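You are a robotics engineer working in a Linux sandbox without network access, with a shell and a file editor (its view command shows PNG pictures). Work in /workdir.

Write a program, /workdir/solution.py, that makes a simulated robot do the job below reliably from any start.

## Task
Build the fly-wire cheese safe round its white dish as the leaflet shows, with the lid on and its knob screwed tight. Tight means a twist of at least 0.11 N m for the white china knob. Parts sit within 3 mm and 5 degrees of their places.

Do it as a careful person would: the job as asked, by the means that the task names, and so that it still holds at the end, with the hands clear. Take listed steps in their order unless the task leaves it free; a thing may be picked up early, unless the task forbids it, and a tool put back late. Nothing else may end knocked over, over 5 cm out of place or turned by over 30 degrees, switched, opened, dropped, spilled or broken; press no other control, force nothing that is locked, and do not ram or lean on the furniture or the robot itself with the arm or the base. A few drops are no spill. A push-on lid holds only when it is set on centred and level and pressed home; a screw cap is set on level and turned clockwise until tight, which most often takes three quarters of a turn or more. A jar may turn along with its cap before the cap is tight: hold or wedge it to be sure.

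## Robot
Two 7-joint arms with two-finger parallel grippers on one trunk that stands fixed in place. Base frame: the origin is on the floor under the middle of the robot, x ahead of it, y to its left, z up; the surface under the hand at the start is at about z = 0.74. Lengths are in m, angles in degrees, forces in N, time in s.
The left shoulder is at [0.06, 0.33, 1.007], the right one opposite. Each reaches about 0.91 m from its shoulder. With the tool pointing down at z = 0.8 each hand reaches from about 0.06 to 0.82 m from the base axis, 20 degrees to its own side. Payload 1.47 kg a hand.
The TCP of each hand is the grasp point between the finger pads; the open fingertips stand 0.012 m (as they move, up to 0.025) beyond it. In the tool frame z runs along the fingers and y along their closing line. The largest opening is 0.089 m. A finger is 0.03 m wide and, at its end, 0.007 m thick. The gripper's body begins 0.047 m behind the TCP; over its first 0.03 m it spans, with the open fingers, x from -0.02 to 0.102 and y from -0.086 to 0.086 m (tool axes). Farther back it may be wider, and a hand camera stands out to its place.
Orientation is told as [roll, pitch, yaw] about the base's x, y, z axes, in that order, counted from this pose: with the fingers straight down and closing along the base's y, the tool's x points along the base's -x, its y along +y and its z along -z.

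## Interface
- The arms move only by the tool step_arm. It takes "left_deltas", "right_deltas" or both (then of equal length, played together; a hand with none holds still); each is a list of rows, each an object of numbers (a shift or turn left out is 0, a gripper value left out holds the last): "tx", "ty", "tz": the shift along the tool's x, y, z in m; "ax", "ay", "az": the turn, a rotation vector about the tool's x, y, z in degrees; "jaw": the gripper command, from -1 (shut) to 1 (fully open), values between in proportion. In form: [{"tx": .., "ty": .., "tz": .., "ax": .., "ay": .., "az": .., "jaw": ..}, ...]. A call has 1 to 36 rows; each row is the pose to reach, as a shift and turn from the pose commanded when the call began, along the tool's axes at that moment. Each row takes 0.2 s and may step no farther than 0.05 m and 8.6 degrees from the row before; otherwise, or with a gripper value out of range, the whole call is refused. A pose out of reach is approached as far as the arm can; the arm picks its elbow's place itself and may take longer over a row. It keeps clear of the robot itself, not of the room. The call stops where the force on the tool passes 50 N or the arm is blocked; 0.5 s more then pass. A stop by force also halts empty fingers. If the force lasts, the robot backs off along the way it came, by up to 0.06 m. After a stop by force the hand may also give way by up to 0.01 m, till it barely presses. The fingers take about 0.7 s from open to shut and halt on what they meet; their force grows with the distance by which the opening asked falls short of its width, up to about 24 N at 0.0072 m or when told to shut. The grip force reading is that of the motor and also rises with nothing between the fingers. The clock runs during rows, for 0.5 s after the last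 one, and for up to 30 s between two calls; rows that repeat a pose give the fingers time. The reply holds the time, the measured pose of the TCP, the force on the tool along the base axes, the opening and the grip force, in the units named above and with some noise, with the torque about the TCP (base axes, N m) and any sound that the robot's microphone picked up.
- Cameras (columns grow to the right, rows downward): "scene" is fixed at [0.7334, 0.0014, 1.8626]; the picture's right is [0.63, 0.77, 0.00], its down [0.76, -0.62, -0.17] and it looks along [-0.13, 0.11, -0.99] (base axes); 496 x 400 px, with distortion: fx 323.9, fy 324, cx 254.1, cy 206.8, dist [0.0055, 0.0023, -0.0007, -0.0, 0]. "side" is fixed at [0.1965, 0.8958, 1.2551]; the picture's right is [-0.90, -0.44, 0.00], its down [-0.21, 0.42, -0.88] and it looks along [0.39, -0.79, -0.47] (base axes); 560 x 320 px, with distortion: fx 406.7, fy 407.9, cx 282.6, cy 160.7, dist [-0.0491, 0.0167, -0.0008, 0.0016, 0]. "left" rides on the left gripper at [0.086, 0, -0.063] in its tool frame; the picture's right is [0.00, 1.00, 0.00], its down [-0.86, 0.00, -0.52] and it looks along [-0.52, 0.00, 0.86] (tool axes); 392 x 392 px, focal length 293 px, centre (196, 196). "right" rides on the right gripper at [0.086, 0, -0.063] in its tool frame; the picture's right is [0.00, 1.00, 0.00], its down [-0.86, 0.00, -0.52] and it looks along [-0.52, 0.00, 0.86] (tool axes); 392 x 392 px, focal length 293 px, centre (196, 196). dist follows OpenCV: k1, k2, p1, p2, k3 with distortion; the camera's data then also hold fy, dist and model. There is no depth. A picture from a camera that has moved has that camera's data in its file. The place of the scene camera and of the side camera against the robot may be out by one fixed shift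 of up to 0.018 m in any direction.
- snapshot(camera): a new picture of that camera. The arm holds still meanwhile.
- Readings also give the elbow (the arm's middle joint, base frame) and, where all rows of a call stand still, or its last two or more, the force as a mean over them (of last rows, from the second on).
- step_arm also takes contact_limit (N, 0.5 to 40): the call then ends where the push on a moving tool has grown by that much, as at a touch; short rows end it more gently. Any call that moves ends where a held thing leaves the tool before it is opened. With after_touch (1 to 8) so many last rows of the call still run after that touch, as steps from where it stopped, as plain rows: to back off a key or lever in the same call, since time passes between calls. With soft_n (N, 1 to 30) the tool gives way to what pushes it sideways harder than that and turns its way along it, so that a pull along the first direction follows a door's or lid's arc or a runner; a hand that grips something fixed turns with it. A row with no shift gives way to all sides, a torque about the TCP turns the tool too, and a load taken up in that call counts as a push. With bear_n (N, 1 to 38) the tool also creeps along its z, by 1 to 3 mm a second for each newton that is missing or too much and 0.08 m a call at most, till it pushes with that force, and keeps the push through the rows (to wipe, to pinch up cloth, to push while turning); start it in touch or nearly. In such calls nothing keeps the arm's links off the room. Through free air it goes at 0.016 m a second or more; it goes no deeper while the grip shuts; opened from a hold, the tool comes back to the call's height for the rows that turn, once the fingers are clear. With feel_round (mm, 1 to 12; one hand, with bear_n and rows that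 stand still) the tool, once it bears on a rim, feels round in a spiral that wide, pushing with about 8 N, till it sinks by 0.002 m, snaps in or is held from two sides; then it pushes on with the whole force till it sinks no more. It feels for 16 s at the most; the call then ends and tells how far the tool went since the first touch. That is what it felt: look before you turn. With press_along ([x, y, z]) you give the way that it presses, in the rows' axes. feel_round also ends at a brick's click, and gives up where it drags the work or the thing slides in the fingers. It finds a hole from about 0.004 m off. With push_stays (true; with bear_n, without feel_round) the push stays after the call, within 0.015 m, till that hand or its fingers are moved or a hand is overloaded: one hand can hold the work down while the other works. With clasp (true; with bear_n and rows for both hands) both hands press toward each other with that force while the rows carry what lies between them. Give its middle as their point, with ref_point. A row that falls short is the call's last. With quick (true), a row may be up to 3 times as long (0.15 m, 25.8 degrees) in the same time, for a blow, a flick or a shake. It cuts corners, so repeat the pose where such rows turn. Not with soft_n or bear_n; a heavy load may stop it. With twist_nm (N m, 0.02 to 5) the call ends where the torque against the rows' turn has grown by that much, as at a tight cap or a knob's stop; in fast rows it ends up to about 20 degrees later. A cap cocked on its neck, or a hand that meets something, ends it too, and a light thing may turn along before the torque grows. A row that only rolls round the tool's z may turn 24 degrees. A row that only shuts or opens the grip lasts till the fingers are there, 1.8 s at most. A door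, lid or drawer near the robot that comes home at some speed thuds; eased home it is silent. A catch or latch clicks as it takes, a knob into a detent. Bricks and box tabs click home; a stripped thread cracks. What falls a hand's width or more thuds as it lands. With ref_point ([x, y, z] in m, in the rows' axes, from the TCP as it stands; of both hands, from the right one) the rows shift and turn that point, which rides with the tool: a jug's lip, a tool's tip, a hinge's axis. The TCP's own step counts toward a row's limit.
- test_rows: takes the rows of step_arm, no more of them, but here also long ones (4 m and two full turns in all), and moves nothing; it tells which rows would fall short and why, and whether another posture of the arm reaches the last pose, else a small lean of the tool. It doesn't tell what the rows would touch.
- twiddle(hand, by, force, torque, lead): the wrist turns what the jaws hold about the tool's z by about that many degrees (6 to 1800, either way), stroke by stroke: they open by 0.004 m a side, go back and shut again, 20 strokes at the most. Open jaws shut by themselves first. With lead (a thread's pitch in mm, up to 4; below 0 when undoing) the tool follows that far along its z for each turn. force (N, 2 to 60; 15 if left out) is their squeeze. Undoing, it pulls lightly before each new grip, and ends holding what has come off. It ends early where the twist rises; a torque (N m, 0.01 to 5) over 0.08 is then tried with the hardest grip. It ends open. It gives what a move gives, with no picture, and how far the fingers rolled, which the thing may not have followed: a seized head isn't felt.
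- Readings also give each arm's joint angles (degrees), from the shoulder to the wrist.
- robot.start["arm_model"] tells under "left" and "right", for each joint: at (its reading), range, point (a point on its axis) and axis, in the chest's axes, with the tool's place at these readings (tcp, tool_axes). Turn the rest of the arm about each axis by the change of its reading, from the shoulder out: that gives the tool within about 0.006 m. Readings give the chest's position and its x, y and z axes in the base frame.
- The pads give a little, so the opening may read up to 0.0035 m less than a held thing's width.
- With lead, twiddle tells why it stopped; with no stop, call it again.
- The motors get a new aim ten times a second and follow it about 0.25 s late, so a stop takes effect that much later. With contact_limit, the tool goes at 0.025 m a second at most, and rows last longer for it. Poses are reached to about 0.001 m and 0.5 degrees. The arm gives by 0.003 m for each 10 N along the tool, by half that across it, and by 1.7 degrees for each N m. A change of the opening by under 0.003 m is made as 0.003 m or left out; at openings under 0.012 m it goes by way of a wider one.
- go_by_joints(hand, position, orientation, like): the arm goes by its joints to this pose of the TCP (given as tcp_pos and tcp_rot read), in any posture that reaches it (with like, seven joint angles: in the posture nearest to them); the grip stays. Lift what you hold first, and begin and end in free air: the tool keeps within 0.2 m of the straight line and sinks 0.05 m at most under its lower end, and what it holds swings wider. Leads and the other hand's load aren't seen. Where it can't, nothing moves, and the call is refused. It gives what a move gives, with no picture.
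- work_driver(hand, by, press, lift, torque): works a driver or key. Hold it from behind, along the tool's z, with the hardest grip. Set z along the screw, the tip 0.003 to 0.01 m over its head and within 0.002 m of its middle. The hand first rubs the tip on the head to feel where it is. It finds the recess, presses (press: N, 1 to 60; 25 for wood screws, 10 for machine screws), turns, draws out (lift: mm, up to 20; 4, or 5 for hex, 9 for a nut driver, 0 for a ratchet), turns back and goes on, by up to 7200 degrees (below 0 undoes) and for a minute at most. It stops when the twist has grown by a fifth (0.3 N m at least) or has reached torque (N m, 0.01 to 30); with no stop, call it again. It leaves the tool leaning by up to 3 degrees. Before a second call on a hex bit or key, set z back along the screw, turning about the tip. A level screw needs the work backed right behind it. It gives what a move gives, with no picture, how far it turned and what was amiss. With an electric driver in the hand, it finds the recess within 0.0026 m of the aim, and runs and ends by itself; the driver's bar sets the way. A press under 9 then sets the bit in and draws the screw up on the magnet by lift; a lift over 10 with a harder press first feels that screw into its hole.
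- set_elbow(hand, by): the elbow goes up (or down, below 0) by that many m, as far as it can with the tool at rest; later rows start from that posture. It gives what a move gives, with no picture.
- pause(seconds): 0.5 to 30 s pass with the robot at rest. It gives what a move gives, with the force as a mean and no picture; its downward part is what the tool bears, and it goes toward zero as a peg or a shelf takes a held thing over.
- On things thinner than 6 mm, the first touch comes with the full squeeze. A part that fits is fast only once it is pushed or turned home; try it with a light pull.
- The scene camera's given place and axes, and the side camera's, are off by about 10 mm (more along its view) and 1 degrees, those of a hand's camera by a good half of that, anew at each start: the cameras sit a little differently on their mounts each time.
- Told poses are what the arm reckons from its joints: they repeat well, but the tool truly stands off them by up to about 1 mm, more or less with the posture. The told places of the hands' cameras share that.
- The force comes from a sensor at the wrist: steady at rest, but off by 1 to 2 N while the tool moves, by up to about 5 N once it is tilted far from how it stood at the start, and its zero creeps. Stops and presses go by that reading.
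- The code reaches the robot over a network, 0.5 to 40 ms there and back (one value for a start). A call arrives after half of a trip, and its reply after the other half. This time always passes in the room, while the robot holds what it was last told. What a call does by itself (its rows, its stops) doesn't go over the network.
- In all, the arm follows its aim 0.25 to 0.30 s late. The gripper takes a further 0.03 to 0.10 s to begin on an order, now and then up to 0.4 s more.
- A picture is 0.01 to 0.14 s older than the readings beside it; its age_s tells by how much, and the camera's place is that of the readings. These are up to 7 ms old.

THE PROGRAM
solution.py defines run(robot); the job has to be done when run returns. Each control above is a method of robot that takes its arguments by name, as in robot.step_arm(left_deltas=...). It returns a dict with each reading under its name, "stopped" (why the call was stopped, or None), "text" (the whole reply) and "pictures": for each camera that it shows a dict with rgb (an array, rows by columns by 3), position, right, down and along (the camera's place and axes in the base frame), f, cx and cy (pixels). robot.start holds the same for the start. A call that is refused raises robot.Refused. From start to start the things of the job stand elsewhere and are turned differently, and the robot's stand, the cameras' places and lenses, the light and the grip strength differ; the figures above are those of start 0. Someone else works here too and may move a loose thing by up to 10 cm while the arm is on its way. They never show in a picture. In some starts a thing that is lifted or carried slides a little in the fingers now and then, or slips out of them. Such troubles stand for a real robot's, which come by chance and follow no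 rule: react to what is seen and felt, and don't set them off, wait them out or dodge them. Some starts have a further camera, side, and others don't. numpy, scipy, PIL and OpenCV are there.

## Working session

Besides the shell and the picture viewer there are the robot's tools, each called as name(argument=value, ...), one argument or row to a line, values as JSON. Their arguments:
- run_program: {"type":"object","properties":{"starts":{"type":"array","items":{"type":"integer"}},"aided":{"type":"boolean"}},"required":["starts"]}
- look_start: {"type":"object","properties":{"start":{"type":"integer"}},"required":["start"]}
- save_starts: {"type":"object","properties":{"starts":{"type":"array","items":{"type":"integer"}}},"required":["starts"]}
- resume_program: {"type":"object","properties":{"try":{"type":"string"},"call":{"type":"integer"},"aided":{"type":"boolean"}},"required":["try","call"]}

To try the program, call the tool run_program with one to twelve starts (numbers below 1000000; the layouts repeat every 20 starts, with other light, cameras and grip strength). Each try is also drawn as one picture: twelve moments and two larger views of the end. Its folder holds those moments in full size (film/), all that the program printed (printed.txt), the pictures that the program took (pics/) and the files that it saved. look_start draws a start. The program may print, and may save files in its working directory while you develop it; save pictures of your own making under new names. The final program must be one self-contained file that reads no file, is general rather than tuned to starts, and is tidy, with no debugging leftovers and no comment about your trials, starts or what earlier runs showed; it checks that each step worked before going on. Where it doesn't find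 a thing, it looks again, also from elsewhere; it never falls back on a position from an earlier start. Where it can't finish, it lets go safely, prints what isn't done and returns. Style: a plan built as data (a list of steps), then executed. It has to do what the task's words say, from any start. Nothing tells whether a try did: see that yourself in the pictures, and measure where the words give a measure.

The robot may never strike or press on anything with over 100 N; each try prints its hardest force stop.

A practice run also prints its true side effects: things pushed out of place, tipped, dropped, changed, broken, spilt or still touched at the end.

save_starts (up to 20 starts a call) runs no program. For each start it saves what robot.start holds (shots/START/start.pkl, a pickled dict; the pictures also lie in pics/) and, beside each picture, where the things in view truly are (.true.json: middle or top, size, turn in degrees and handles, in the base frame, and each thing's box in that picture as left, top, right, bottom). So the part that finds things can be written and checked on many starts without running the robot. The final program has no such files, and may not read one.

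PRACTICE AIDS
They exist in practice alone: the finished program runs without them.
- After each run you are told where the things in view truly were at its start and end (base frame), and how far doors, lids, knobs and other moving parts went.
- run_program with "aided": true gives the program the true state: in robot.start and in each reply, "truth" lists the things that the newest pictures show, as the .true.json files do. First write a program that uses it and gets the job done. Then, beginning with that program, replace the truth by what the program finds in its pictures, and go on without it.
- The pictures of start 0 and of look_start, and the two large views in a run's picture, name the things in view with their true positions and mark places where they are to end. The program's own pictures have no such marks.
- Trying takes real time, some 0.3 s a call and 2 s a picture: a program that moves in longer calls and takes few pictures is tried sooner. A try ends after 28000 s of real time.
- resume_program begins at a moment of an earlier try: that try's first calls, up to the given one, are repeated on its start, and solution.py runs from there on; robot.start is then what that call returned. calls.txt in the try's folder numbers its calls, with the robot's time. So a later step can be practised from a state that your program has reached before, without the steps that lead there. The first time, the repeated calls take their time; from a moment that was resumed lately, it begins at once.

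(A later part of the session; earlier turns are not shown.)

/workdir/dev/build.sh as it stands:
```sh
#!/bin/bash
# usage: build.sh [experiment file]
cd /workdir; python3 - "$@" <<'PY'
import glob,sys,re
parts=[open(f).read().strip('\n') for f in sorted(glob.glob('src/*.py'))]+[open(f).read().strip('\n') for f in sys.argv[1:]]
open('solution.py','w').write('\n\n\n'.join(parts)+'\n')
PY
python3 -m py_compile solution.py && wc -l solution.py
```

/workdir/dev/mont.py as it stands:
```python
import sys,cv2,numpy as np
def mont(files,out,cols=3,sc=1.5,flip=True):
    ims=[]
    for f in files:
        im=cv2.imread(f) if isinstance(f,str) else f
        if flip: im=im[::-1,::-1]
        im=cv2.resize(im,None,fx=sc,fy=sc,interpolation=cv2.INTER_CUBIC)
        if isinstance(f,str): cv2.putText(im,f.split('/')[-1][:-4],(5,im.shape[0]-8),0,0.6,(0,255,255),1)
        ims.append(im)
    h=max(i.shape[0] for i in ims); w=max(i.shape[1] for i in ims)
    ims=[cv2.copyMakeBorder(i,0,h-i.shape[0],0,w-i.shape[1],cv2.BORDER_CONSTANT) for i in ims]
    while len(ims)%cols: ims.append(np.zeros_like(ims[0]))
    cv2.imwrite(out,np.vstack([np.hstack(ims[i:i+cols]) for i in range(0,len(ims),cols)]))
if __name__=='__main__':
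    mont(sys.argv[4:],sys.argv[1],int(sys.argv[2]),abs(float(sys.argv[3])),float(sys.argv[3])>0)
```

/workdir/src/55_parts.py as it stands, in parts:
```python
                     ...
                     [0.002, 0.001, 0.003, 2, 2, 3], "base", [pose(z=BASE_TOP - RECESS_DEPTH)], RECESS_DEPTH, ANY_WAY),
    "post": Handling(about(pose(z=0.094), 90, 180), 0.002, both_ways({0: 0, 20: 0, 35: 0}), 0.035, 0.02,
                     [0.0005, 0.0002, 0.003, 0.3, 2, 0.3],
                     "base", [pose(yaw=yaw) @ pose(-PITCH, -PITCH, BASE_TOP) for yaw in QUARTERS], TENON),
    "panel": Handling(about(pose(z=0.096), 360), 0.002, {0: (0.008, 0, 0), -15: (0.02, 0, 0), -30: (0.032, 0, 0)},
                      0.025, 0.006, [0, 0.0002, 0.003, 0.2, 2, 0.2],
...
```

```bash
cd /workdir && sed -i 's/about(pose(z=0.094), 90, 180), 0.002,/about(pose(z=0.094), 90, 180), 0.006,/; s/about(pose(z=0.096), 360), 0.002,/about(pose(z=0.096), 360), 0.006,/' src/55_parts.py && dev/build.sh && cd dev && (timeout 560 python3 mock.py 0 1 2 3 4 5 6 7 8 11 > /tmp/m1.txt 2>&1 & timeout 560 python3 mock.py 9 10 12 13 14 15 16 17 18 19 > /tmp/m2.txt 2>&1; wait); cat /tmp/m1.txt /tmp/m2.txt
```

```text
1581 solution.py
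0 park-5 diL1.9 poL0.1 poL0.0 poL0.0 poL0.0 paL1.5 paL0.6 paL0.6 paL0.6/15 frR1.6 liR0.8/20 knR0.5 knL0.0 gap 6 n56 15s
1 park-10 [-8,-2,0] baL0.0 diL1.9 poL2.0/20 poL0.0 poL0.0 poL0.0 paR1.1/15 paL1.0/15 paL0.6 paL0.1 frR1.7 liR0.6/20 knR0.5 knL0.0 gap 6 n56 14s
2 park-20 diL1.9 poR0.0 poR0.0 poL0.0 poL0.0 paL0.6 paL0.6 paL0.5 paL0.0 frL1.6 liR0.0 knR1.0 knL0.0 gap 6 n56 12s
3 park-20 [-4,2,0] paL0.6 [2,0,15] baL0.0 diL1.9 poL2.0/20 poL0.0 poL0.0 poL0.0 paL0.6 paL0.6 paL0.6 paL0.4/15 frR1.6 liR0.0 knR0.6 knL0.0 gap 6 n57 16s
4 park-30 diL1.9 poR0.4 poR0.0 poL0.3 poR0.0 paR0.6 paL0.6 paL0.6 paL0.0 frR2.2 liR0.0 knR0.5 knL0.0 gap 6 n54 13s
5 park-20 [-4,1,22] paL0.6 diL1.9 poL0.3 poL0.0 poL0.0 poL0.0 paL0.6 paL0.6 paL0.5 paL0.4/15 frR1.6 liR0.6/20 knR2.4/20 knR0.5 knL0.0 gap 6 n58 16s
6 park-20 diL1.9 poL2.0/20 poL0.0 poL0.0 poL0.0 paL1.1/15 paL1.0/15 paL0.6 paL0.0 frR1.6 liR0.2 knR0.5 knL0.0 gap 6 n53 14s
7 park-20 [-6,2,0] baR0.0 diL2.0 poR0.0 poL2.3/20 poL0.0 poL0.0 paL4.1/30 paL1.1/15 paL0.6 paL0.2 frR1.6 liR0.6/20 knR0.5 knR0.0 gap 6 n59 13s
8 park-30 [2,0,-15] baL0.0 diL1.9 poL0.7/20 poL0.0 poL0.0 poL0.0 paL1.0/15 paL1.0/15 paL0.9 paL0.4/15 frR1.6 liR0.0 knR3.9/20 knR0.5 knL0.0 gap 6 n63 14s
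11 park-10 [-3,3,-22] paL0.6 diL1.9 poL2.5/20 poL0.9 poL0.0 poL0.0 paL3.9/30 paL1.1/15 paL0.8 paL2.3/15 frL1.6 liR0.6/20 knL2.1 knR0.4 gap 6 n57 17s
9 park-30 [-4,1,0] paL0.6 [-10,2,0] baR0.0 diL1.9 poR1.0 poL0.0 poL0.0 poL0.0 paL1.0/15 paL1.0/15 paL0.6 paL0.0 frR1.6 liR0.0 knR0.5 knR0.0 gap 6 n58 16s
10 park-20 [-1,1,8] paL0.6 diL1.9 poL2.0/20 poL0.0 poL0.0 poL0.0 paL1.0/15 paL1.0/15 paL0.6 paL0.5/15 frR1.7 liR0.0 knR2.6/20 knR0.5 knL0.0 gap 6 n58 16s
12 park-30 frR3.0 [-16,2,0] baR0.0 diL1.9 poR0.0 poL0.0 poL0.0 poL0.0 paL1.0/15 paL1.0/15 paL0.6 paL0.4/15 frR1.7 liR0.1 knR0.5 knL0.0 gap 6 n62 18s
13 park-20 [-4,1,15] paL0.6 [-12,-2,0] baL0.0 diL1.9 poL2.0/20 poL0.0 poL0.0 poL0.0 paL1.2/15 paL1.0/15 paL1.2/15 paL0.4/15 frR1.6 liR0.0 knR0.7 knL0.0 gap 6 n60 16s
14 park-5 [-3,-1,8] paL0.6 diL1.9 poL2.2/20 poL0.0 poL0.0 poL0.0 paL1.0/15 paL0.7 paL0.6 paL0.4/15 frL1.6 liR0.1 knR0.5 knL0.0 gap 6 n54 16s
15 park-5 [-2,-1,22] paL0.6 [-14,-2,0] baL0.0 diL1.9 poL2.0/20 poL0.0 poL0.0 poL0.0 paL0.7 paL0.6 paL0.8 paL0.4/15 frL1.6 liR0.0 knR0.5 knL0.0 gap 6 n55 15s
16 park-20 [-2,1,8] paL0.7 diL1.9 poL2.7/20 poL0.8 poL0.0 poL0.0 paR1.0/15 paL1.1/15 paL0.6 paL0.4/15 frR1.6 liR0.6/20 knR0.6 knR0.0 gap 6 n57 17s
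17 park-30 [-18,0,0] baR0.1 diL1.9 poR0.7 poL0.0 poR0.0 poL0.0 paL1.0/15 paL1.0/15 paL0.6 paL0.6/15 frR1.6 liR0.7/20 knR0.5 knL0.0 gap 6 n57 14s
18 park-10 [-4,1,8] paL0.6 [-8,-2,0] baL0.0 diL1.9 poL2.0/20 poL0.0 poL0.0 poL0.0 paL1.0/15 paL1.0/15 paL0.6 <gap 4 at 28 [0.69 0.25 0.88]->[0.58 0.04 0.99]> paL0.0 frR1.6 liR0.6/20 knR2.4/20 knR0.8 knL0.0 gap 4 n59 18s
19 park-5 diL1.9 poL0.3 poL0.3 poL0.2 poR0.0 paL0.6 paL0.6 paL0.6 paL1.1 frL1.6 liL0.0 knR2.4/20 knR0.5 knL0.0 gap 5 n55 15s
```

```bash
cd /workdir && dev/build.sh dev/dbg.py
```

```text
1635 solution.py
```

run_program(
  starts=[62,63,64,65,66,67,71,76,80,69],
)

```text
start 62: the program ran to its end; ended at 614 s after 400 calls; force stops 0; side effects: none; picture: runs/021_start62/film.png
truly, at the start (base frame, m): oak safe base middle [0.533, -0.03, 0.751], turned -89.0 degrees; grooved corner post middle [0.392, 0.151, 0.811], turned -103.0 degrees; fly-wire panel middle [0.523, 0.198, 0.798], turned -83.0 degrees; grooved corner post middle [0.38, 0.099, 0.811], turned -13.0 degrees; fly-wire panel middle [0.568, 0.204, 0.798], turned -83.0 degrees; grooved corner post middle [0.367, 0.046, 0.811], turned -103.0 degrees; fly-wire panel middle [0.614, 0.209, 0.798], turned -83.0 degrees; grooved corner post middle [0.355, -0.006, 0.811], turned 167.0 degrees; fly-wire panel middle [0.66, 0.214, 0.798], turned -83.0 degrees; white cheese dish middle [0.46, 0.401, 0.754], turned 97.0 degrees; square top frame middle [0.467, -0.23, 0.747], turned -88.0 degrees; green safe lid middle [0.672, -0.344, 0.759], turned 173.0 degrees; white china knob middle [0.426, -0.435, 0.754], turned -61.0 degrees; post rack middle [0.374, 0.073, 0.751], turned -103.0 degrees; panel rack middle [0.591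, 0.206, 0.75], turned -83.0 degrees
truly, at the end (base frame, m): oak safe base middle [0.534, -0.03, 0.751], turned -89.0 degrees; grooved corner post middle [0.606, -0.101, 0.811], turned 91.0 degrees; fly-wire panel middle [0.606, -0.029, 0.814], turned -90.0 degrees; grooved corner post middle [0.605, 0.043, 0.811], turned -179.0 degrees; fly-wire panel middle [0.534, -0.102, 0.814], turned -180.0 degrees; grooved corner post middle [0.462, -0.102, 0.811], turned 1.0 degrees; fly-wire panel middle [0.533, 0.042, 0.814], turned -180.0 degrees; grooved corner post middle [0.461, 0.042, 0.811], turned -89.0 degrees; fly-wire panel middle [0.462, -0.03, 0.814], turned 90.0 degrees; white cheese dish middle [0.534, -0.029, 0.77], turned -172.0 degrees; square top frame middle [0.533, -0.03, 0.874], turned -90.0 degrees; green safe lid middle [0.533, -0.03, 0.892], turned 179.0 degrees; white china knob middle [0.533, -0.03, 0.916], turned -62.0 degrees; living room light switch middle [0.45, -0.587, 1.15], slid to -0.0 (shut 0.0, open 0.003)
truly, parts that move: living room light switch slides from 0 (shut) to 3 (open) mm: -0 at the start, -0 to -0 on the way, -0 at the end
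The cheese safe is built and its knob is tight.

start 63: the program ran to its end; ended at 698 s after 443 calls; force stops 0; side effects: none; picture: runs/021_start63/film.png
truly, at the start (base frame, m): oak safe base middle [0.499, -0.056, 0.751], turned -102.0 degrees; grooved corner post middle [0.448, 0.254, 0.811], turned -87.0 degrees; fly-wire panel middle [0.649, 0.222, 0.798], turned -114.0 degrees; grooved corner post middle [0.451, 0.2, 0.811], turned 3.0 degrees; fly-wire panel middle [0.691, 0.204, 0.798], turned -114.0 degrees; grooved corner post middle [0.454, 0.146, 0.811], turned -87.0 degrees; fly-wire panel middle [0.733, 0.185, 0.798], turned -114.0 degrees; grooved corner post middle [0.457, 0.092, 0.811], turned -177.0 degrees; fly-wire panel middle [0.775, 0.166, 0.798], turned -114.0 degrees; white cheese dish middle [0.502, 0.393, 0.754], turned -31.0 degrees; square top frame middle [0.52, -0.262, 0.747], turned -90.0 degrees; green safe lid middle [0.723, -0.242, 0.759], turned 163.0 degrees; white china knob middle [0.553, -0.441, 0.754], turned -10.0 degrees; post rack middle [0.452, 0.173, 0.751], turned -87.0 degrees; panel rack middle [0.712, 0.194, 0.75], turned -114.0 degrees
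truly, at the end (base frame, m): oak safe base middle [0.518, -0.055, 0.751], turned -87.0 degrees; grooved corner post middle [0.593, -0.124, 0.811], turned 93.0 degrees; fly-wire panel middle [0.59, -0.052, 0.814], turned 93.0 degrees; grooved corner post middle [0.586, 0.02, 0.811], turned -177.0 degrees; fly-wire panel middle [0.521, -0.127, 0.814], turned -177.0 degrees; grooved corner post middle [0.45, -0.131, 0.811], turned 3.0 degrees; fly-wire panel middle [0.515, 0.017, 0.814], turned 3.0 degrees; grooved corner post middle [0.442, 0.013, 0.811], turned -87.0 degrees; fly-wire panel middle [0.446, -0.059, 0.814], turned -87.0 degrees; white cheese dish middle [0.518, -0.056, 0.77], turned -88.0 degrees; square top frame middle [0.518, -0.055, 0.874], turned 92.0 degrees; green safe lid middle [0.518, -0.055, 0.892], turned 92.0 degrees; white china knob middle [0.518, -0.055, 0.916], turned -94.0 degrees; living room light switch middle [0.55, -0.587, 1.15], slid to -0.0 (shut 0.0, open 0.003)
truly, parts that move: living room light switch slides from 0 (shut) to 3 (open) mm: -0 at the start, -0 to -0 on the way, -0 at the end
put the lid on: the lid has slipped out of the fingers
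The cheese safe is built and its knob is tight.

start 64: the program ran to its end; ended at 605 s after 397 calls; force stops 0; side effects: none; picture: runs/021_start64/film.png
truly, at the start (base frame, m): oak safe base middle [0.402, -0.175, 0.751], turned -123.0 degrees; grooved corner post middle [0.355, 0.19, 0.811], turned -123.0 degrees; fly-wire panel middle [0.436, 0.045, 0.798], turned -88.0 degrees; grooved corner post middle [0.326, 0.144, 0.811], turned -33.0 degrees; fly-wire panel middle [0.482, 0.046, 0.798], turned -88.0 degrees; grooved corner post middle [0.297, 0.099, 0.811], turned -123.0 degrees; fly-wire panel middle [0.528, 0.048, 0.798], turned -88.0 degrees; grooved corner post middle [0.268, 0.053, 0.811], turned 147.0 degrees; fly-wire panel middle [0.574, 0.049, 0.798], turned -88.0 degrees; white cheese dish middle [0.61, 0.248, 0.754], turned -180.0 degrees; square top frame middle [0.343, -0.432, 0.747], turned -120.0 degrees; green safe lid middle [0.625, -0.457, 0.759], turned -91.0 degrees; white china knob middle [0.568, -0.229, 0.754], turned 96.0 degrees; post rack middle [0.312, 0.122, 0.751], turned -123.0 degrees; panel rack middle [0.505, 0.047, 0.75], turned -88.0 degrees; cheese safe leaflet middle [0.736, -0.122, 0.873], turned -96.0 degrees
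truly, at the end (base frame, m): oak safe base middle [0.402, -0.175, 0.751], turned -123.0 degrees; grooved corner post middle [0.502, -0.154, 0.811], turned 147.0 degrees; fly-wire panel middle [0.462, -0.215, 0.814], turned -123.0 degrees; grooved corner post middle [0.423, -0.275, 0.811], turned 57.0 degrees; fly-wire panel middle [0.362, -0.236, 0.814], turned 147.0 degrees; grooved corner post middle [0.302, -0.196, 0.811], turned -33.0 degrees; fly-wire panel middle [0.441, -0.115, 0.814], turned 147.0 degrees; grooved corner post middle [0.381, -0.076, 0.811], turned -123.0 degrees; fly-wire panel middle [0.342, -0.136, 0.814], turned -123.0 degrees; white cheese dish middle [0.402, -0.176, 0.77], turned 147.0 degrees; square top frame middle [0.402, -0.175, 0.874], turned -124.0 degrees; green safe lid middle [0.402, -0.175, 0.892], turned -34.0 degrees; white china knob middle [0.402, -0.175, 0.916], turned 153.0 degrees
The cheese safe is built and its knob is tight.

start 65: the program ran to its end; ended at 718 s after 453 calls; force stops 0; side effects: none; picture: runs/021_start65/film.png
truly, at the start (base frame, m): oak safe base middle [0.509, -0.039, 0.751], turned 85.0 degrees; grooved corner post middle [0.487, 0.285, 0.811], turned -69.0 degrees; fly-wire panel middle [0.661, 0.207, 0.798], turned -102.0 degrees; grooved corner post middle [0.506, 0.235, 0.811], turned 21.0 degrees; fly-wire panel middle [0.706, 0.198, 0.798], turned -102.0 degrees; grooved corner post middle [0.526, 0.184, 0.811], turned -69.0 degrees; fly-wire panel middle [0.751, 0.188, 0.798], turned -102.0 degrees; grooved corner post middle [0.545, 0.134, 0.811], turned -159.0 degrees; fly-wire panel middle [0.796, 0.179, 0.798], turned -102.0 degrees; white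 cheese dish middle [0.725, 0.373, 0.754], turned -88.0 degrees; square top frame middle [0.58, -0.345, 0.747], turned -108.0 degrees; green safe lid middle [0.727, -0.104, 0.759], turned 4.0 degrees; white china knob middle [0.778, -0.313, 0.754], turned -104.0 degrees; post rack middle [0.516, 0.209, 0.751], turned -69.0 degrees; panel rack middle [0.729, 0.193, 0.75], turned -102.0 degrees
truly, at the end (base frame, m): oak safe base middle [0.509, -0.039, 0.751], turned 85.0 degrees; grooved corner post middle [0.575, -0.117, 0.811], turned 86.0 degrees; fly-wire panel middle [0.581, -0.045, 0.814], turned -95.0 degrees; grooved corner post middle [0.587, 0.027, 0.811], turned 175.0 degrees; fly-wire panel middle [0.503, -0.11, 0.814], turned -5.0 degrees; grooved corner post middle [0.431, -0.104, 0.811], turned -5.0 degrees; fly-wire panel middle [0.516, 0.033, 0.814], turned -5.0 degrees; grooved corner post middle [0.444, 0.039, 0.811], turned -95.0 degrees; fly-wire panel middle [0.438, -0.032, 0.814], turned 85.0 degrees; white cheese dish middle [0.51, -0.038, 0.77], turned 176.0 degrees; square top frame middle [0.509, -0.039, 0.874], turned -95.0 degrees; green safe lid middle [0.509, -0.039, 0.892], turned -6.0 degrees; white china knob middle [0.509, -0.039, 0.916], turned -20.0 degrees; living room light switch middle [0.55, -0.587, 1.15], slid to -0.0 (shut 0.0, open 0.003)
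truly, parts that move: living room light switch slides from 0 (shut) to 3 (open) mm: -0 at the start, -0 to -0 on the way, -0 at the end
put the lid on: the lid is not where it was
The cheese safe is built and its knob is tight.

start 66: the program ran to its end; ended at 603 s after 407 calls; force stops 0; side effects: none; picture: runs/021_start66/film.png
truly, at the start (base frame, m): oak safe base middle [0.572, -0.038, 0.751], turned -89.0 degrees; grooved corner post middle [0.46, 0.259, 0.811], turned -90.0 degrees; fly-wire panel middle [0.592, 0.152, 0.798], turned -59.0 degrees; grooved corner post middle [0.46, 0.205, 0.811], turned 0.0 degrees; fly-wire panel middle [0.632, 0.176, 0.798], turned -59.0 degrees; grooved corner post middle [0.46, 0.151, 0.811], turned -90.0 degrees; fly-wire panel middle [0.671, 0.2, 0.798], turned -59.0 degrees; grooved corner post middle [0.46, 0.097, 0.811], turned 180.0 degrees; fly-wire panel middle [0.71, 0.225, 0.798], turned -59.0 degrees; white cheese dish middle [0.478, 0.383, 0.754], turned -115.0 degrees; square top frame middle [0.502, -0.478, 0.747], turned -174.0 degrees; green safe lid middle [0.487, -0.268, 0.759], turned -62.0 degrees; white china knob middle [0.694, -0.434, 0.754], turned 119.0 degrees; post rack middle [0.46, 0.178, 0.751], turned -90.0 degrees; panel rack middle [0.651, 0.188, 0.75], turned -59.0 degrees
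truly, at the end (base frame, m): oak safe base middle [0.572, -0.038, 0.751], turned -89.0 degrees; grooved corner post middle [0.645, -0.108, 0.811], turned 91.0 degrees; fly-wire panel middle [0.644, -0.037, 0.814], turned -89.0 degrees; grooved corner post middle [0.643, 0.036, 0.811], turned -179.0 degrees; fly-wire panel middle [0.572, -0.109, 0.814], turned -179.0 degrees; grooved corner post middle [0.501, -0.111, 0.811], turned 1.0 degrees; fly-wire panel middle [0.571, 0.034, 0.814], turned 1.0 degrees; grooved corner post middle [0.498, 0.033, 0.811], turned -89.0 degrees; fly-wire panel middle [0.499, -0.039, 0.814], turned -89.0 degrees; white cheese dish middle [0.572, -0.038, 0.77], turned 156.0 degrees; square top frame middle [0.571, -0.037, 0.874], turned -179.0 degrees; green safe lid middle [0.572, -0.038, 0.892], turned -89.0 degrees; white china knob middle [0.572, -0.038, 0.922], turned 120.0 degrees; living room light switch middle [0.5, -0.587, 1.15], slid to -0.0 (shut 0.0, open 0.003)
truly, parts that move: living room light switch slides from 0 (shut) to 3 (open) mm: -0 at the start, -0 to -0 on the way, -0 at the end
screw the knob tight: the base is not where it was
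screw the knob tight: the base is not where it was
screw the knob tight: the base is not where it was
screw the knob tight: the base is not where it was
Not done: screw the knob tight; take the hands clear

start 67: the program ran to its end; ended at 494 s after 329 calls; force stops 0; side effects: none; picture: runs/021_start67/film.png
truly, at the start (base frame, m): oak safe base middle [0.682, -0.052, 0.751], turned -92.0 degrees; grooved corner post middle [0.503, 0.18, 0.811], turned -96.0 degrees; fly-wire panel middle [0.583, 0.174, 0.798], turned -96.0 degrees; grooved corner post middle [0.497, 0.126, 0.811], turned -6.0 degrees; fly-wire panel middle [0.629, 0.169, 0.798], turned -96.0 degrees; grooved corner post middle [0.492, 0.072, 0.811], turned -96.0 degrees; fly-wire panel middle [0.675, 0.164, 0.798], turned -96.0 degrees; grooved corner post middle [0.486, 0.019, 0.811], turned 174.0 degrees; fly-wire panel middle [0.721, 0.159, 0.798], turned -96.0 degrees; white cheese dish middle [0.768, 0.368, 0.754], turned -4.0 degrees; square top frame middle [0.533, -0.421, 0.747], turned 72.0 degrees; green safe lid middle [0.778, -0.285, 0.759], turned -115.0 degrees; white china knob middle [0.693, -0.466, 0.754], turned -178.0 degrees; post rack middle [0.494, 0.099, 0.751], turned -96.0 degrees; panel rack middle [0.652, 0.167, 0.75], turned -96.0 degrees
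truly, at the end (base frame, m): oak safe base middle [0.623, -0.03, 0.751], turned -92.0 degrees; grooved corner post middle [0.693, -0.105, 0.811], turned 88.0 degrees; fly-wire panel middle [0.583, 0.173, 0.798], turned -96.0 degrees; grooved corner post middle [0.697, 0.04, 0.811], turned 88.0 degrees; fly-wire panel middle [0.629, 0.169, 0.798], turned -96.0 degrees; grooved corner post middle [0.549, -0.1, 0.811], turned -2.0 degrees; fly-wire panel middle [0.675, 0.164, 0.798], turned -96.0 degrees; grooved corner post middle [0.554, 0.044, 0.811], turned -92.0 degrees; fly-wire panel middle [0.721, 0.159, 0.798], turned -96.0 degrees; white cheese dish middle [0.622, -0.03, 0.77], turned -6.0 degrees; square top frame middle [0.533, -0.421, 0.747], turned 72.0 degrees; green safe lid middle [0.778, -0.285, 0.759], turned -115.0 degrees; white china knob middle [0.693, -0.466, 0.754], turned -178.0 degrees; living room light switch middle [0.55, -0.587, 1.15], slid to -0.0 (shut 0.0, open 0.003)
truly, parts that move: living room light switch slides from 0 (shut) to 3 (open) mm: -0 at the start, -0 to -0 on the way, -0 at the end
slide panel 1 into the grooves: the panel does not go into its seat
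slide panel 1 into the grooves: the panel_rack is not where it was
slide panel 1 into the grooves: the panel_rack is not where it was
slide panel 1 into the grooves: the panel_rack is not where it was
Not done: slide panel 1 into the grooves; slide panel 2 into the grooves; slide panel 3 into the grooves; slide panel 4 into the grooves; set the top frame on the pegs; put the lid on; set the knob on its stud; screw the knob tight; take the hands clear

start 71: the program ran to its end; ended at 508 s after 330 calls; force stops 0; side effects: none; picture: runs/021_start71/film.png
truly, at the start (base frame, m): oak safe base middle [0.63, -0.006, 0.751], turned -90.0 degrees; grooved corner post middle [0.533, 0.346, 0.811], turned -87.0 degrees; fly-wire panel middle [0.682, 0.222, 0.798], turned -107.0 degrees; grooved corner post middle [0.535, 0.292, 0.811], turned 3.0 degrees; fly-wire panel middle [0.726, 0.209, 0.798], turned -107.0 degrees; grooved corner post middle [0.538, 0.238, 0.811], turned -87.0 degrees; fly-wire panel middle [0.771, 0.195, 0.798], turned -107.0 degrees; grooved corner post middle [0.541, 0.184, 0.811], turned -177.0 degrees; fly-wire panel middle [0.815, 0.182, 0.798], turned -107.0 degrees; white cheese dish middle [0.756, 0.438, 0.754], turned 40.0 degrees; square top frame middle [0.539, -0.223, 0.747], turned -88.0 degrees; green safe lid middle [0.772, -0.236, 0.759], turned 15.0 degrees; white china knob middle [0.5, -0.078, 0.754], turned 117.0 degrees; post rack middle [0.537, 0.265, 0.751], turned -87.0 degrees; panel rack middle [0.749, 0.202, 0.75], turned -107.0 degrees
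truly, at the end (base frame, m): oak safe base middle [0.631, -0.006, 0.751], turned -90.0 degrees; grooved corner post middle [0.703, -0.079, 0.811], turned 90.0 degrees; fly-wire panel middle [0.641, 0.001, 0.788], turned 2.0 degrees; grooved corner post middle [0.703, 0.066, 0.811], turned 180.0 degrees; fly-wire panel middle [0.702, 0.244, 0.798], turned -128.0 degrees; grooved corner post middle [0.559, -0.079, 0.811], turned 0.0 degrees; fly-wire panel middle [0.739, 0.216, 0.798], turned -128.0 degrees; grooved corner post middle [0.559, 0.066, 0.811], turned -90.0 degrees; fly-wire panel middle [0.775, 0.188, 0.798], turned -128.0 degrees; white cheese dish middle [0.631, -0.006, 0.77], turned 11.0 degrees; square top frame middle [0.539, -0.223, 0.747], turned -88.0 degrees; green safe lid middle [0.772, -0.236, 0.759], turned 15.0 degrees; white china knob middle [0.5, -0.078, 0.754], turned 117.0 degrees; living room light switch middle [0.6, -0.537, 1.15], slid to -0.0 (shut 0.0, open 0.003)
truly, parts that move: living room light switch slides from 0 (shut) to 3 (open) mm: -0 at the start, -0 to -0 on the way, -0 at the end
bring the panels within reach: the panel_rack is not where it was
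slide panel 1 into the grooves: the panel does not lie as it should
slide panel 1 into the grooves: the panel was not gripped
slide panel 1 into the grooves: the panel was not gripped
slide panel 1 into the grooves: the panel was not gripped
Not done: slide panel 1 into the grooves; slide panel 2 into the grooves; slide panel 3 into the grooves; slide panel 4 into the grooves; set the top frame on the pegs; put the lid on; set the knob on its stud; screw the knob tight; take the hands clear

start 76: the program ran to its end; ended at 184 s after 106 calls; force stops 0; side effects: none; picture: runs/021_start76/film.png
truly, at the start (base frame, m): oak safe base middle [0.601, -0.054, 0.751], turned 177.0 degrees; grooved corner post middle [0.535, 0.241, 0.811], turned -87.0 degrees; fly-wire panel middle [0.634, 0.147, 0.798], turned -91.0 degrees; grooved corner post middle [0.538, 0.187, 0.811], turned 3.0 degrees; fly-wire panel middle [0.68, 0.147, 0.798], turned -91.0 degrees; grooved corner post middle [0.54, 0.133, 0.811], turned -87.0 degrees; fly-wire panel middle [0.726, 0.146, 0.798], turned -91.0 degrees; grooved corner post middle [0.543, 0.079, 0.811], turned -177.0 degrees; fly-wire panel middle [0.772, 0.146, 0.798], turned -91.0 degrees; white cheese dish middle [0.633, 0.382, 0.754], turned 26.0 degrees; square top frame middle [0.558, -0.294, 0.747], turned -85.0 degrees; green safe lid middle [0.784, -0.314, 0.759], turned -165.0 degrees; white china knob middle [0.55, -0.437, 0.754], turned 159.0 degrees; post rack middle [0.539, 0.16, 0.751], turned -87.0 degrees; panel rack middle [0.703, 0.147, 0.75], turned -91.0 degrees
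truly, at the end (base frame, m): oak safe base middle [0.601, -0.054, 0.751], turned 177.0 degrees; grooved corner post middle [0.535, 0.241, 0.811], turned -87.0 degrees; fly-wire panel middle [0.634, 0.147, 0.798], turned -91.0 degrees; grooved corner post middle [0.538, 0.187, 0.811], turned 3.0 degrees; fly-wire panel middle [0.68, 0.147, 0.798], turned -91.0 degrees; grooved corner post middle [0.54, 0.133, 0.811], turned -87.0 degrees; fly-wire panel middle [0.726, 0.146, 0.798], turned -91.0 degrees; grooved corner post middle [0.543, 0.079, 0.811], turned -177.0 degrees; fly-wire panel middle [0.772, 0.146, 0.798], turned -91.0 degrees; white cheese dish middle [0.633, 0.382, 0.754], turned 26.0 degrees; square top frame middle [0.558, -0.294, 0.747], turned -85.0 degrees; green safe lid middle [0.784, -0.314, 0.759], turned -165.0 degrees; white china knob middle [0.55, -0.437, 0.754], turned 159.0 degrees; living room light switch middle [0.6, -0.587, 1.15], slid to -0.0 (shut 0.0, open 0.003)
truly, parts that move: living room light switch slides from 0 (shut) to 3 (open) mm: -0 at the start, -0 to -0 on the way, -0 at the end
bring the panels within reach: the panel_rack is not where it was
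bring the panels within reach: the panel_rack is not where it was
bring the panels within reach: the panel_rack is not where it was
bring the panels within reach: the panel_rack is not where it was
Not done: bring the panels within reach; set the base within reach; put the dish into the recess; stand post 1 in the base; stand post 2 in the base; stand post 3 in the base; stand post 4 in the base; see that the panels are still within reach; slide panel 1 into the grooves; slide panel 2 into the grooves; slide panel 3 into the grooves; slide panel 4 into the grooves; set the top frame on the pegs; put the lid on; set the knob on its stud; screw the knob tight; take the hands clear

start 80: the program ran to its end; ended at 625 s after 390 calls; force stops 0; side effects: none; picture: runs/021_start80/film.png
truly, at the start (base frame, m): oak safe base middle [0.566, 0.012, 0.751], turned 146.0 degrees; grooved corner post middle [0.468, 0.385, 0.811], turned -73.0 degrees; fly-wire panel middle [0.651, 0.235, 0.798], turned -68.0 degrees; grooved corner post middle [0.483, 0.333, 0.811], turned 17.0 degrees; fly-wire panel middle [0.694, 0.252, 0.798], turned -68.0 degrees; grooved corner post middle [0.499, 0.281, 0.811], turned -73.0 degrees; fly-wire panel middle [0.736, 0.269, 0.798], turned -68.0 degrees; grooved corner post middle [0.515, 0.23, 0.811], turned -163.0 degrees; fly-wire panel middle [0.779, 0.286, 0.798], turned -68.0 degrees; white cheese dish middle [0.663, 0.478, 0.754], turned 108.0 degrees; square top frame middle [0.519, -0.289, 0.747], turned -92.0 degrees; green safe lid middle [0.82, -0.231, 0.759], turned -172.0 degrees; white china knob middle [0.724, -0.352, 0.754], turned -78.0 degrees; post rack middle [0.491, 0.307, 0.751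], turned -73.0 degrees
truly, at the end (base frame, m): oak safe base middle [0.566, 0.012, 0.751], turned 146.0 degrees; grooved corner post middle [0.666, 0.031, 0.811], turned 146.0 degrees; fly-wire panel middle [0.626, -0.029, 0.814], turned 55.0 degrees; grooved corner post middle [0.585, -0.089, 0.811], turned 56.0 degrees; fly-wire panel middle [0.607, 0.071, 0.814], turned 145.0 degrees; grooved corner post middle [0.547, 0.112, 0.811], turned -124.0 degrees; fly-wire panel middle [0.526, -0.048, 0.814], turned 145.0 degrees; grooved corner post middle [0.466, -0.007, 0.811], turned -34.0 degrees; fly-wire panel middle [0.507, 0.053, 0.814], turned -125.0 degrees; white cheese dish middle [0.566, 0.011, 0.77], turned 70.0 degrees; square top frame middle [0.566, 0.012, 0.874], turned 55.0 degrees; green safe lid middle [0.566, 0.012, 0.892], turned -36.0 degrees; white china knob middle [0.566, 0.012, 0.916], turned 70.0 degrees; living room light switch middle [0.55, -0.487, 1.15], slid to -0.0 (shut 0.0, open 0.003)
truly, parts that move: living room light switch slides from 0 (shut) to 3 (open) mm: -0 at the start, -0 to -0 on the way, -0 at the end
The cheese safe is built and its knob is tight.

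start 69: the program ran to its end; ended at 687 s after 421 calls; force stops 0; side effects: none; picture: runs/021_start69/film.png
truly, at the start (base frame, m): oak safe base middle [0.673, -0.087, 0.751], turned -84.0 degrees; grooved corner post middle [0.472, 0.229, 0.811], turned -89.0 degrees; fly-wire panel middle [0.61, 0.147, 0.798], turned -96.0 degrees; grooved corner post middle [0.473, 0.175, 0.811], turned 1.0 degrees; fly-wire panel middle [0.655, 0.142, 0.798], turned -96.0 degrees; grooved corner post middle [0.474, 0.121, 0.811], turned -89.0 degrees; fly-wire panel middle [0.701, 0.137, 0.798], turned -96.0 degrees; grooved corner post middle [0.474, 0.067, 0.811], turned -179.0 degrees; fly-wire panel middle [0.747, 0.132, 0.798], turned -96.0 degrees; white cheese dish middle [0.73, 0.331, 0.754], turned -12.0 degrees; square top frame middle [0.54, -0.296, 0.747], turned -94.0 degrees; green safe lid middle [0.737, -0.313, 0.759], turned -95.0 degrees; white china knob middle [0.712, -0.44, 0.754], turned 32.0 degrees; post rack middle [0.473, 0.148, 0.751], turned -89.0 degrees; panel rack middle [0.678, 0.139, 0.75], turned -96.0 degrees
truly, at the end (base frame, m): oak safe base middle [0.553, -0.069, 0.751], turned -84.0 degrees; grooved corner post middle [0.632, -0.133, 0.811], turned 96.0 degrees; fly-wire panel middle [0.56, -0.141, 0.814], turned 6.0 degrees; grooved corner post middle [0.489, -0.149, 0.811], turned 6.0 degrees; fly-wire panel middle [0.624, -0.062, 0.814], turned -84.0 degrees; grooved corner post middle [0.617, 0.01, 0.811], turned -174.0 degrees; fly-wire panel middle [0.481, -0.077, 0.814], turned -84.0 degrees; grooved corner post middle [0.473, -0.005, 0.811], turned -84.0 degrees; fly-wire panel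 middle [0.546, 0.003, 0.814], turned 6.0 degrees; white cheese dish middle [0.553, -0.069, 0.77], turned -35.0 degrees; square top frame middle [0.553, -0.069, 0.874], turned 6.0 degrees; green safe lid middle [0.553, -0.069, 0.892], turned 5.0 degrees; white china knob middle [0.553, -0.069, 0.916], turned 132.0 degrees; living room light switch middle [0.55, -0.637, 1.15], slid to -0.0 (shut 0.0, open 0.003)
truly, parts that move: living room light switch slides from 0 (shut) to 3 (open) mm: -0 at the start, -0 to -0 on the way, -0 at the end
The cheese safe is built and its knob is tight.
```

```bash
cd /workdir && cat dev/w.py; echo; tail -22 runs/021_start76/log.txt | cut -c1-170; echo; tail -22 runs/021_start66/log.txt | cut -c1-170
```

```text
from lib import *
# w.py run:n[h|r] ... ; overlays with the poses known at the NEXT picture if suffix +
ims=[]
for a in sys.argv[1:]:
    run,n=a.split(':'); k=int(n.rstrip('hr+')); sc,arm,pic=load(run,k)
    if '+' in n:
        s2,_,_=load(run,k+1)
        for t,u in zip(sc.things,s2.things):
            if (isinstance(t.holder,Arm))==(isinstance(u.holder,Arm)): t.local=u.local
        pic.load={t:t.place for t in sc.group(arm)}
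    ims.append(cv2.resize(pic.rgb[:,:,::-1],None,fx=2,fy=2,interpolation=cv2.INTER_CUBIC) if 'r' in n else overlay(sc,pic,sc.group(arm),S=6,crop=True) if 'h' in n else overlay(sc,pic,S=2))
sheet(ims,cols=min(3,len(ims)),H=520)

166    p25 lid 0.73/395 [ 0.4 -0.4  0.2]
166    p25 lid 0.74/395 [ 0.4 -0.4  0.2]
166    p25 lid 0.73/395 [ 0.4 -0.3  0.2]
166    p22 panel_rack 0.82/1467 [0.3 0.2 0. ]
166    p22 panel_rack 0.82/1467 [ 0.3  0.2 -0. ]
166    p22 panel_rack 0.81/1467 [0.3 0.2 0. ]
166    p22 post_rack 0.89/1459 [0.3 0.1 0. ]
166    p22 post_rack 0.89/1459 [0.3 0.1 0. ]
166    p22 post_rack 0.89/1459 [0.3 0.1 0. ]
166    p22 dish 0.76/139 [ 0.3 -0.1 -0. ]
166    p22 dish 0.76/139 [ 0.3 -0.1 -0. ]
166    p22 dish 0.76/139 [ 0.3 -0.1 -0. ]
166    p25 knob 0.81/36 [-0.4 -0.3  0. ]
166    p25 knob 0.83/36 [-0.4 -0.4  0. ]
166    p25 knob 0.83/36 [-0.4 -0.4  0. ]
166   survey 
166 == bring the panels within reach
180    p28 panel_rack 0.45/391 [-0.3 -0.9 -0.2] 1.0 0.5 0.3 0.3 0.9
180    p28 panel_rack 0.52/382 [-1.1 -1.2 -0.2] 0.8 0.6 0.5 0.4 0.9
180    p28 panel_rack 0.52/380 [-1.1 -1.2 -0.2] 0.8 0.6 0.5 0.4 0.9
180   take RAISED Trouble('the panel_rack is not where it was')
180   shove RAISED Trouble('the panel_rack is not where it was')

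545    p69 base 0.83/1038 [-0.1  0.2  0. ]
545    p69 base 0.83/1038 [-0.1  0.2  0. ]
545    p69 base 0.83/1038 [-0.1  0.2  0. ]
545    p66 panel_rack 1.00/296 [-0.2  0.2 -0. ]
545    p66 post_rack 0.98/180 [ 0.1 -0.1  0.1]
545   survey 
545 == screw the knob tight
556    p72 base 0.53/362 [ 0.2  0.9 -0.2] 0.6 1.0 0.2 0.2
556    p72 base 0.54/362 [ 0.2  1.  -0.3] 0.8 1.0 0.2 0.2
556    p72 base 0.55/362 [ 0.2  1.  -0.3] 0.9 1.0 0.2 0.2
556   take RAISED Trouble('the base is not where it was')
588    p76 base 0.86/1045 [ 0. -0. -0.]
588    p76 base 0.86/1045 [ 0. -0. -0.]
588    p76 base 0.86/1045 [ 0. -0. -0.]
588    p73 panel_rack 0.99/296 [ 0.2 -0.4 -0. ]
588    p73 post_rack 0.99/180 [ 0.  -0.2 -0.3]
588   survey 
588 == screw the knob tight
599    p79 base 0.49/363 [0.7 0.4 0.3] 0.9 0.5 0.5 0.3
599    p79 base 0.54/359 [-0.   0.7 -0.2] 1.0 1.0 0.2 0.1
599    p79 base 0.55/359 [-0.   0.7 -0.2] 1.0 1.0 0.2 0.2
599   take RAISED Trouble('the base is not where it was')
```

```bash
cd /workdir/dev && cat lib.py && python3 w.py 021_start76:28 021_start76:28r 021_start66:72 021_start66:72r && ls -la ../pics/a.png
```

```text
import glob,pickle,json,sys,time,types
for _f in sorted(glob.glob('/workdir/src/*.py')): exec(compile(open(_f).read(),_f,'exec'))
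from mont import mont
np.set_printoptions(precision=4,suppress=True,linewidth=170)
def fake_robot(r): return types.SimpleNamespace(start=r)
def oldpic(f,arm):
    r=pickle.load(open('/workdir/runs/'+f+'.pkl','rb')); arm.read(r['last'])
    return Picture(r['pictures'][arm.side],arm)
def draw(fit,S=3,crop=True,gamma=0.75,size=620):
    ims={}
    for pic,px,n,_ in fit.lines():
        if id(pic) not in ims: ims[id(pic)]=[cv2.resize((255*(pic.rgb[:,:,::-1]/255.)**gamma).astype(np.uint8),None,fx=S,fy=S,interpolation=cv2.INTER_CUBIC),[]]
        im,al=ims[id(pic)]; al+=list(px)
        for p in px: cv2.circle(im,tuple(int(v) for v in np.round((p+.5)*S-.5)),1,(0,0,255),-1)
    out=[]
    for im,al in ims.values():
        if crop and al:
            lo=np.maximum((np.min(al,0)-12)*S,0).astype(int); hi=((np.max(al,0)+12)*S).astype(int); im=im[lo[1]:hi[1],lo[0]:hi[0]]
        f=min(1,size/max(im.shape)); out.append(cv2.resize(im,None,fx=f,fy=f,interpolation=cv2.INTER_AREA))
    return out
def sheet(ims,out='/workdir/pics/a.png',cols=4,H=480):
    rows=[]
    for i in range(0,len(ims),cols):
        r=np.zeros((H,cols*H,3),np.uint8)
        for j,im in enumerate(ims[i:i+cols]):
            s=H/max(im.shape[:2]); im=cv2.resize(im,None,fx=s,fy=s,interpolation=cv2.INTER_AREA)[:H,:H]; r[:im.shape[0],j*H:j*H+im.shape[1]]=im
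        rows.append(r)
    cv2.imwrite(out,np.vstack(rows))
def rdir(s): return f"{'014' if s<10 else '015'}_start{s}"
def startof(s): return pickle.load(open(f'/workdir/runs/{rdir(s)}/start.pkl','rb'))
def kind_of(n): return ('post_rack' if n=='post rack' else 'panel_rack' if n=='panel rack' else 'post' if 'post' in n else 'panel' if 'panel' in n else 'base' if 'base' in n else 'frame' if 'frame' in n else 'lid' if 'lid' in n else 'dish' if 'dish' in n else 'knob' if 'knob' in n else n)
def truth(s):
    out={}
    for t in startof(s)['truth']: out.setdefault(kind_of(t['name']),[]).append(pose(*t['centre'][:2],TABLE,t.get('yaw',0)))
    return out
def load(run,n):
    d=glob.glob(f'/workdir/runs/{run}*')[0]; st=pickle.load(open(f'{d}/p{n:03d}.pkl','rb'))
    sc=Scene(fake_robot(startof(0))); arms={a.side:a for a in sc.arms}; arm=arms[st['side']]
    arm.place,arm.opening,arm.mount=st['tool'],st['opening'],st['mount']
    for t,(k,h,l) in zip(sc.things,st['things']): t.holder=sc.things[h] if isinstance(h,int) else h and arms[h]; t.local=l
    st['rgb']=cv2.imdecode(st['rgb'],1)
    return sc,arm,Picture(st,arm,sc.group(arm))
def overlay(sc,pic,things=None,S=3,crop=False,size=900):
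    things=things or [t for t in sc.things if t.root.local is not None and t.kind!='leaflet']
    f=Fit.__new__(Fit); f.layout=lambda x:[(pic,pic.camera,*p) for p in pairs(things)]; f.doubt=np.ones(1); f.x=np.zeros(1); f.cover=sc.cover([pic],things)
    return draw(f,S=S,crop=crop,size=size)[0]
-rw-r--r-- 1 agent agent 1307294 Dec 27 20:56 ../pics/a.png
```

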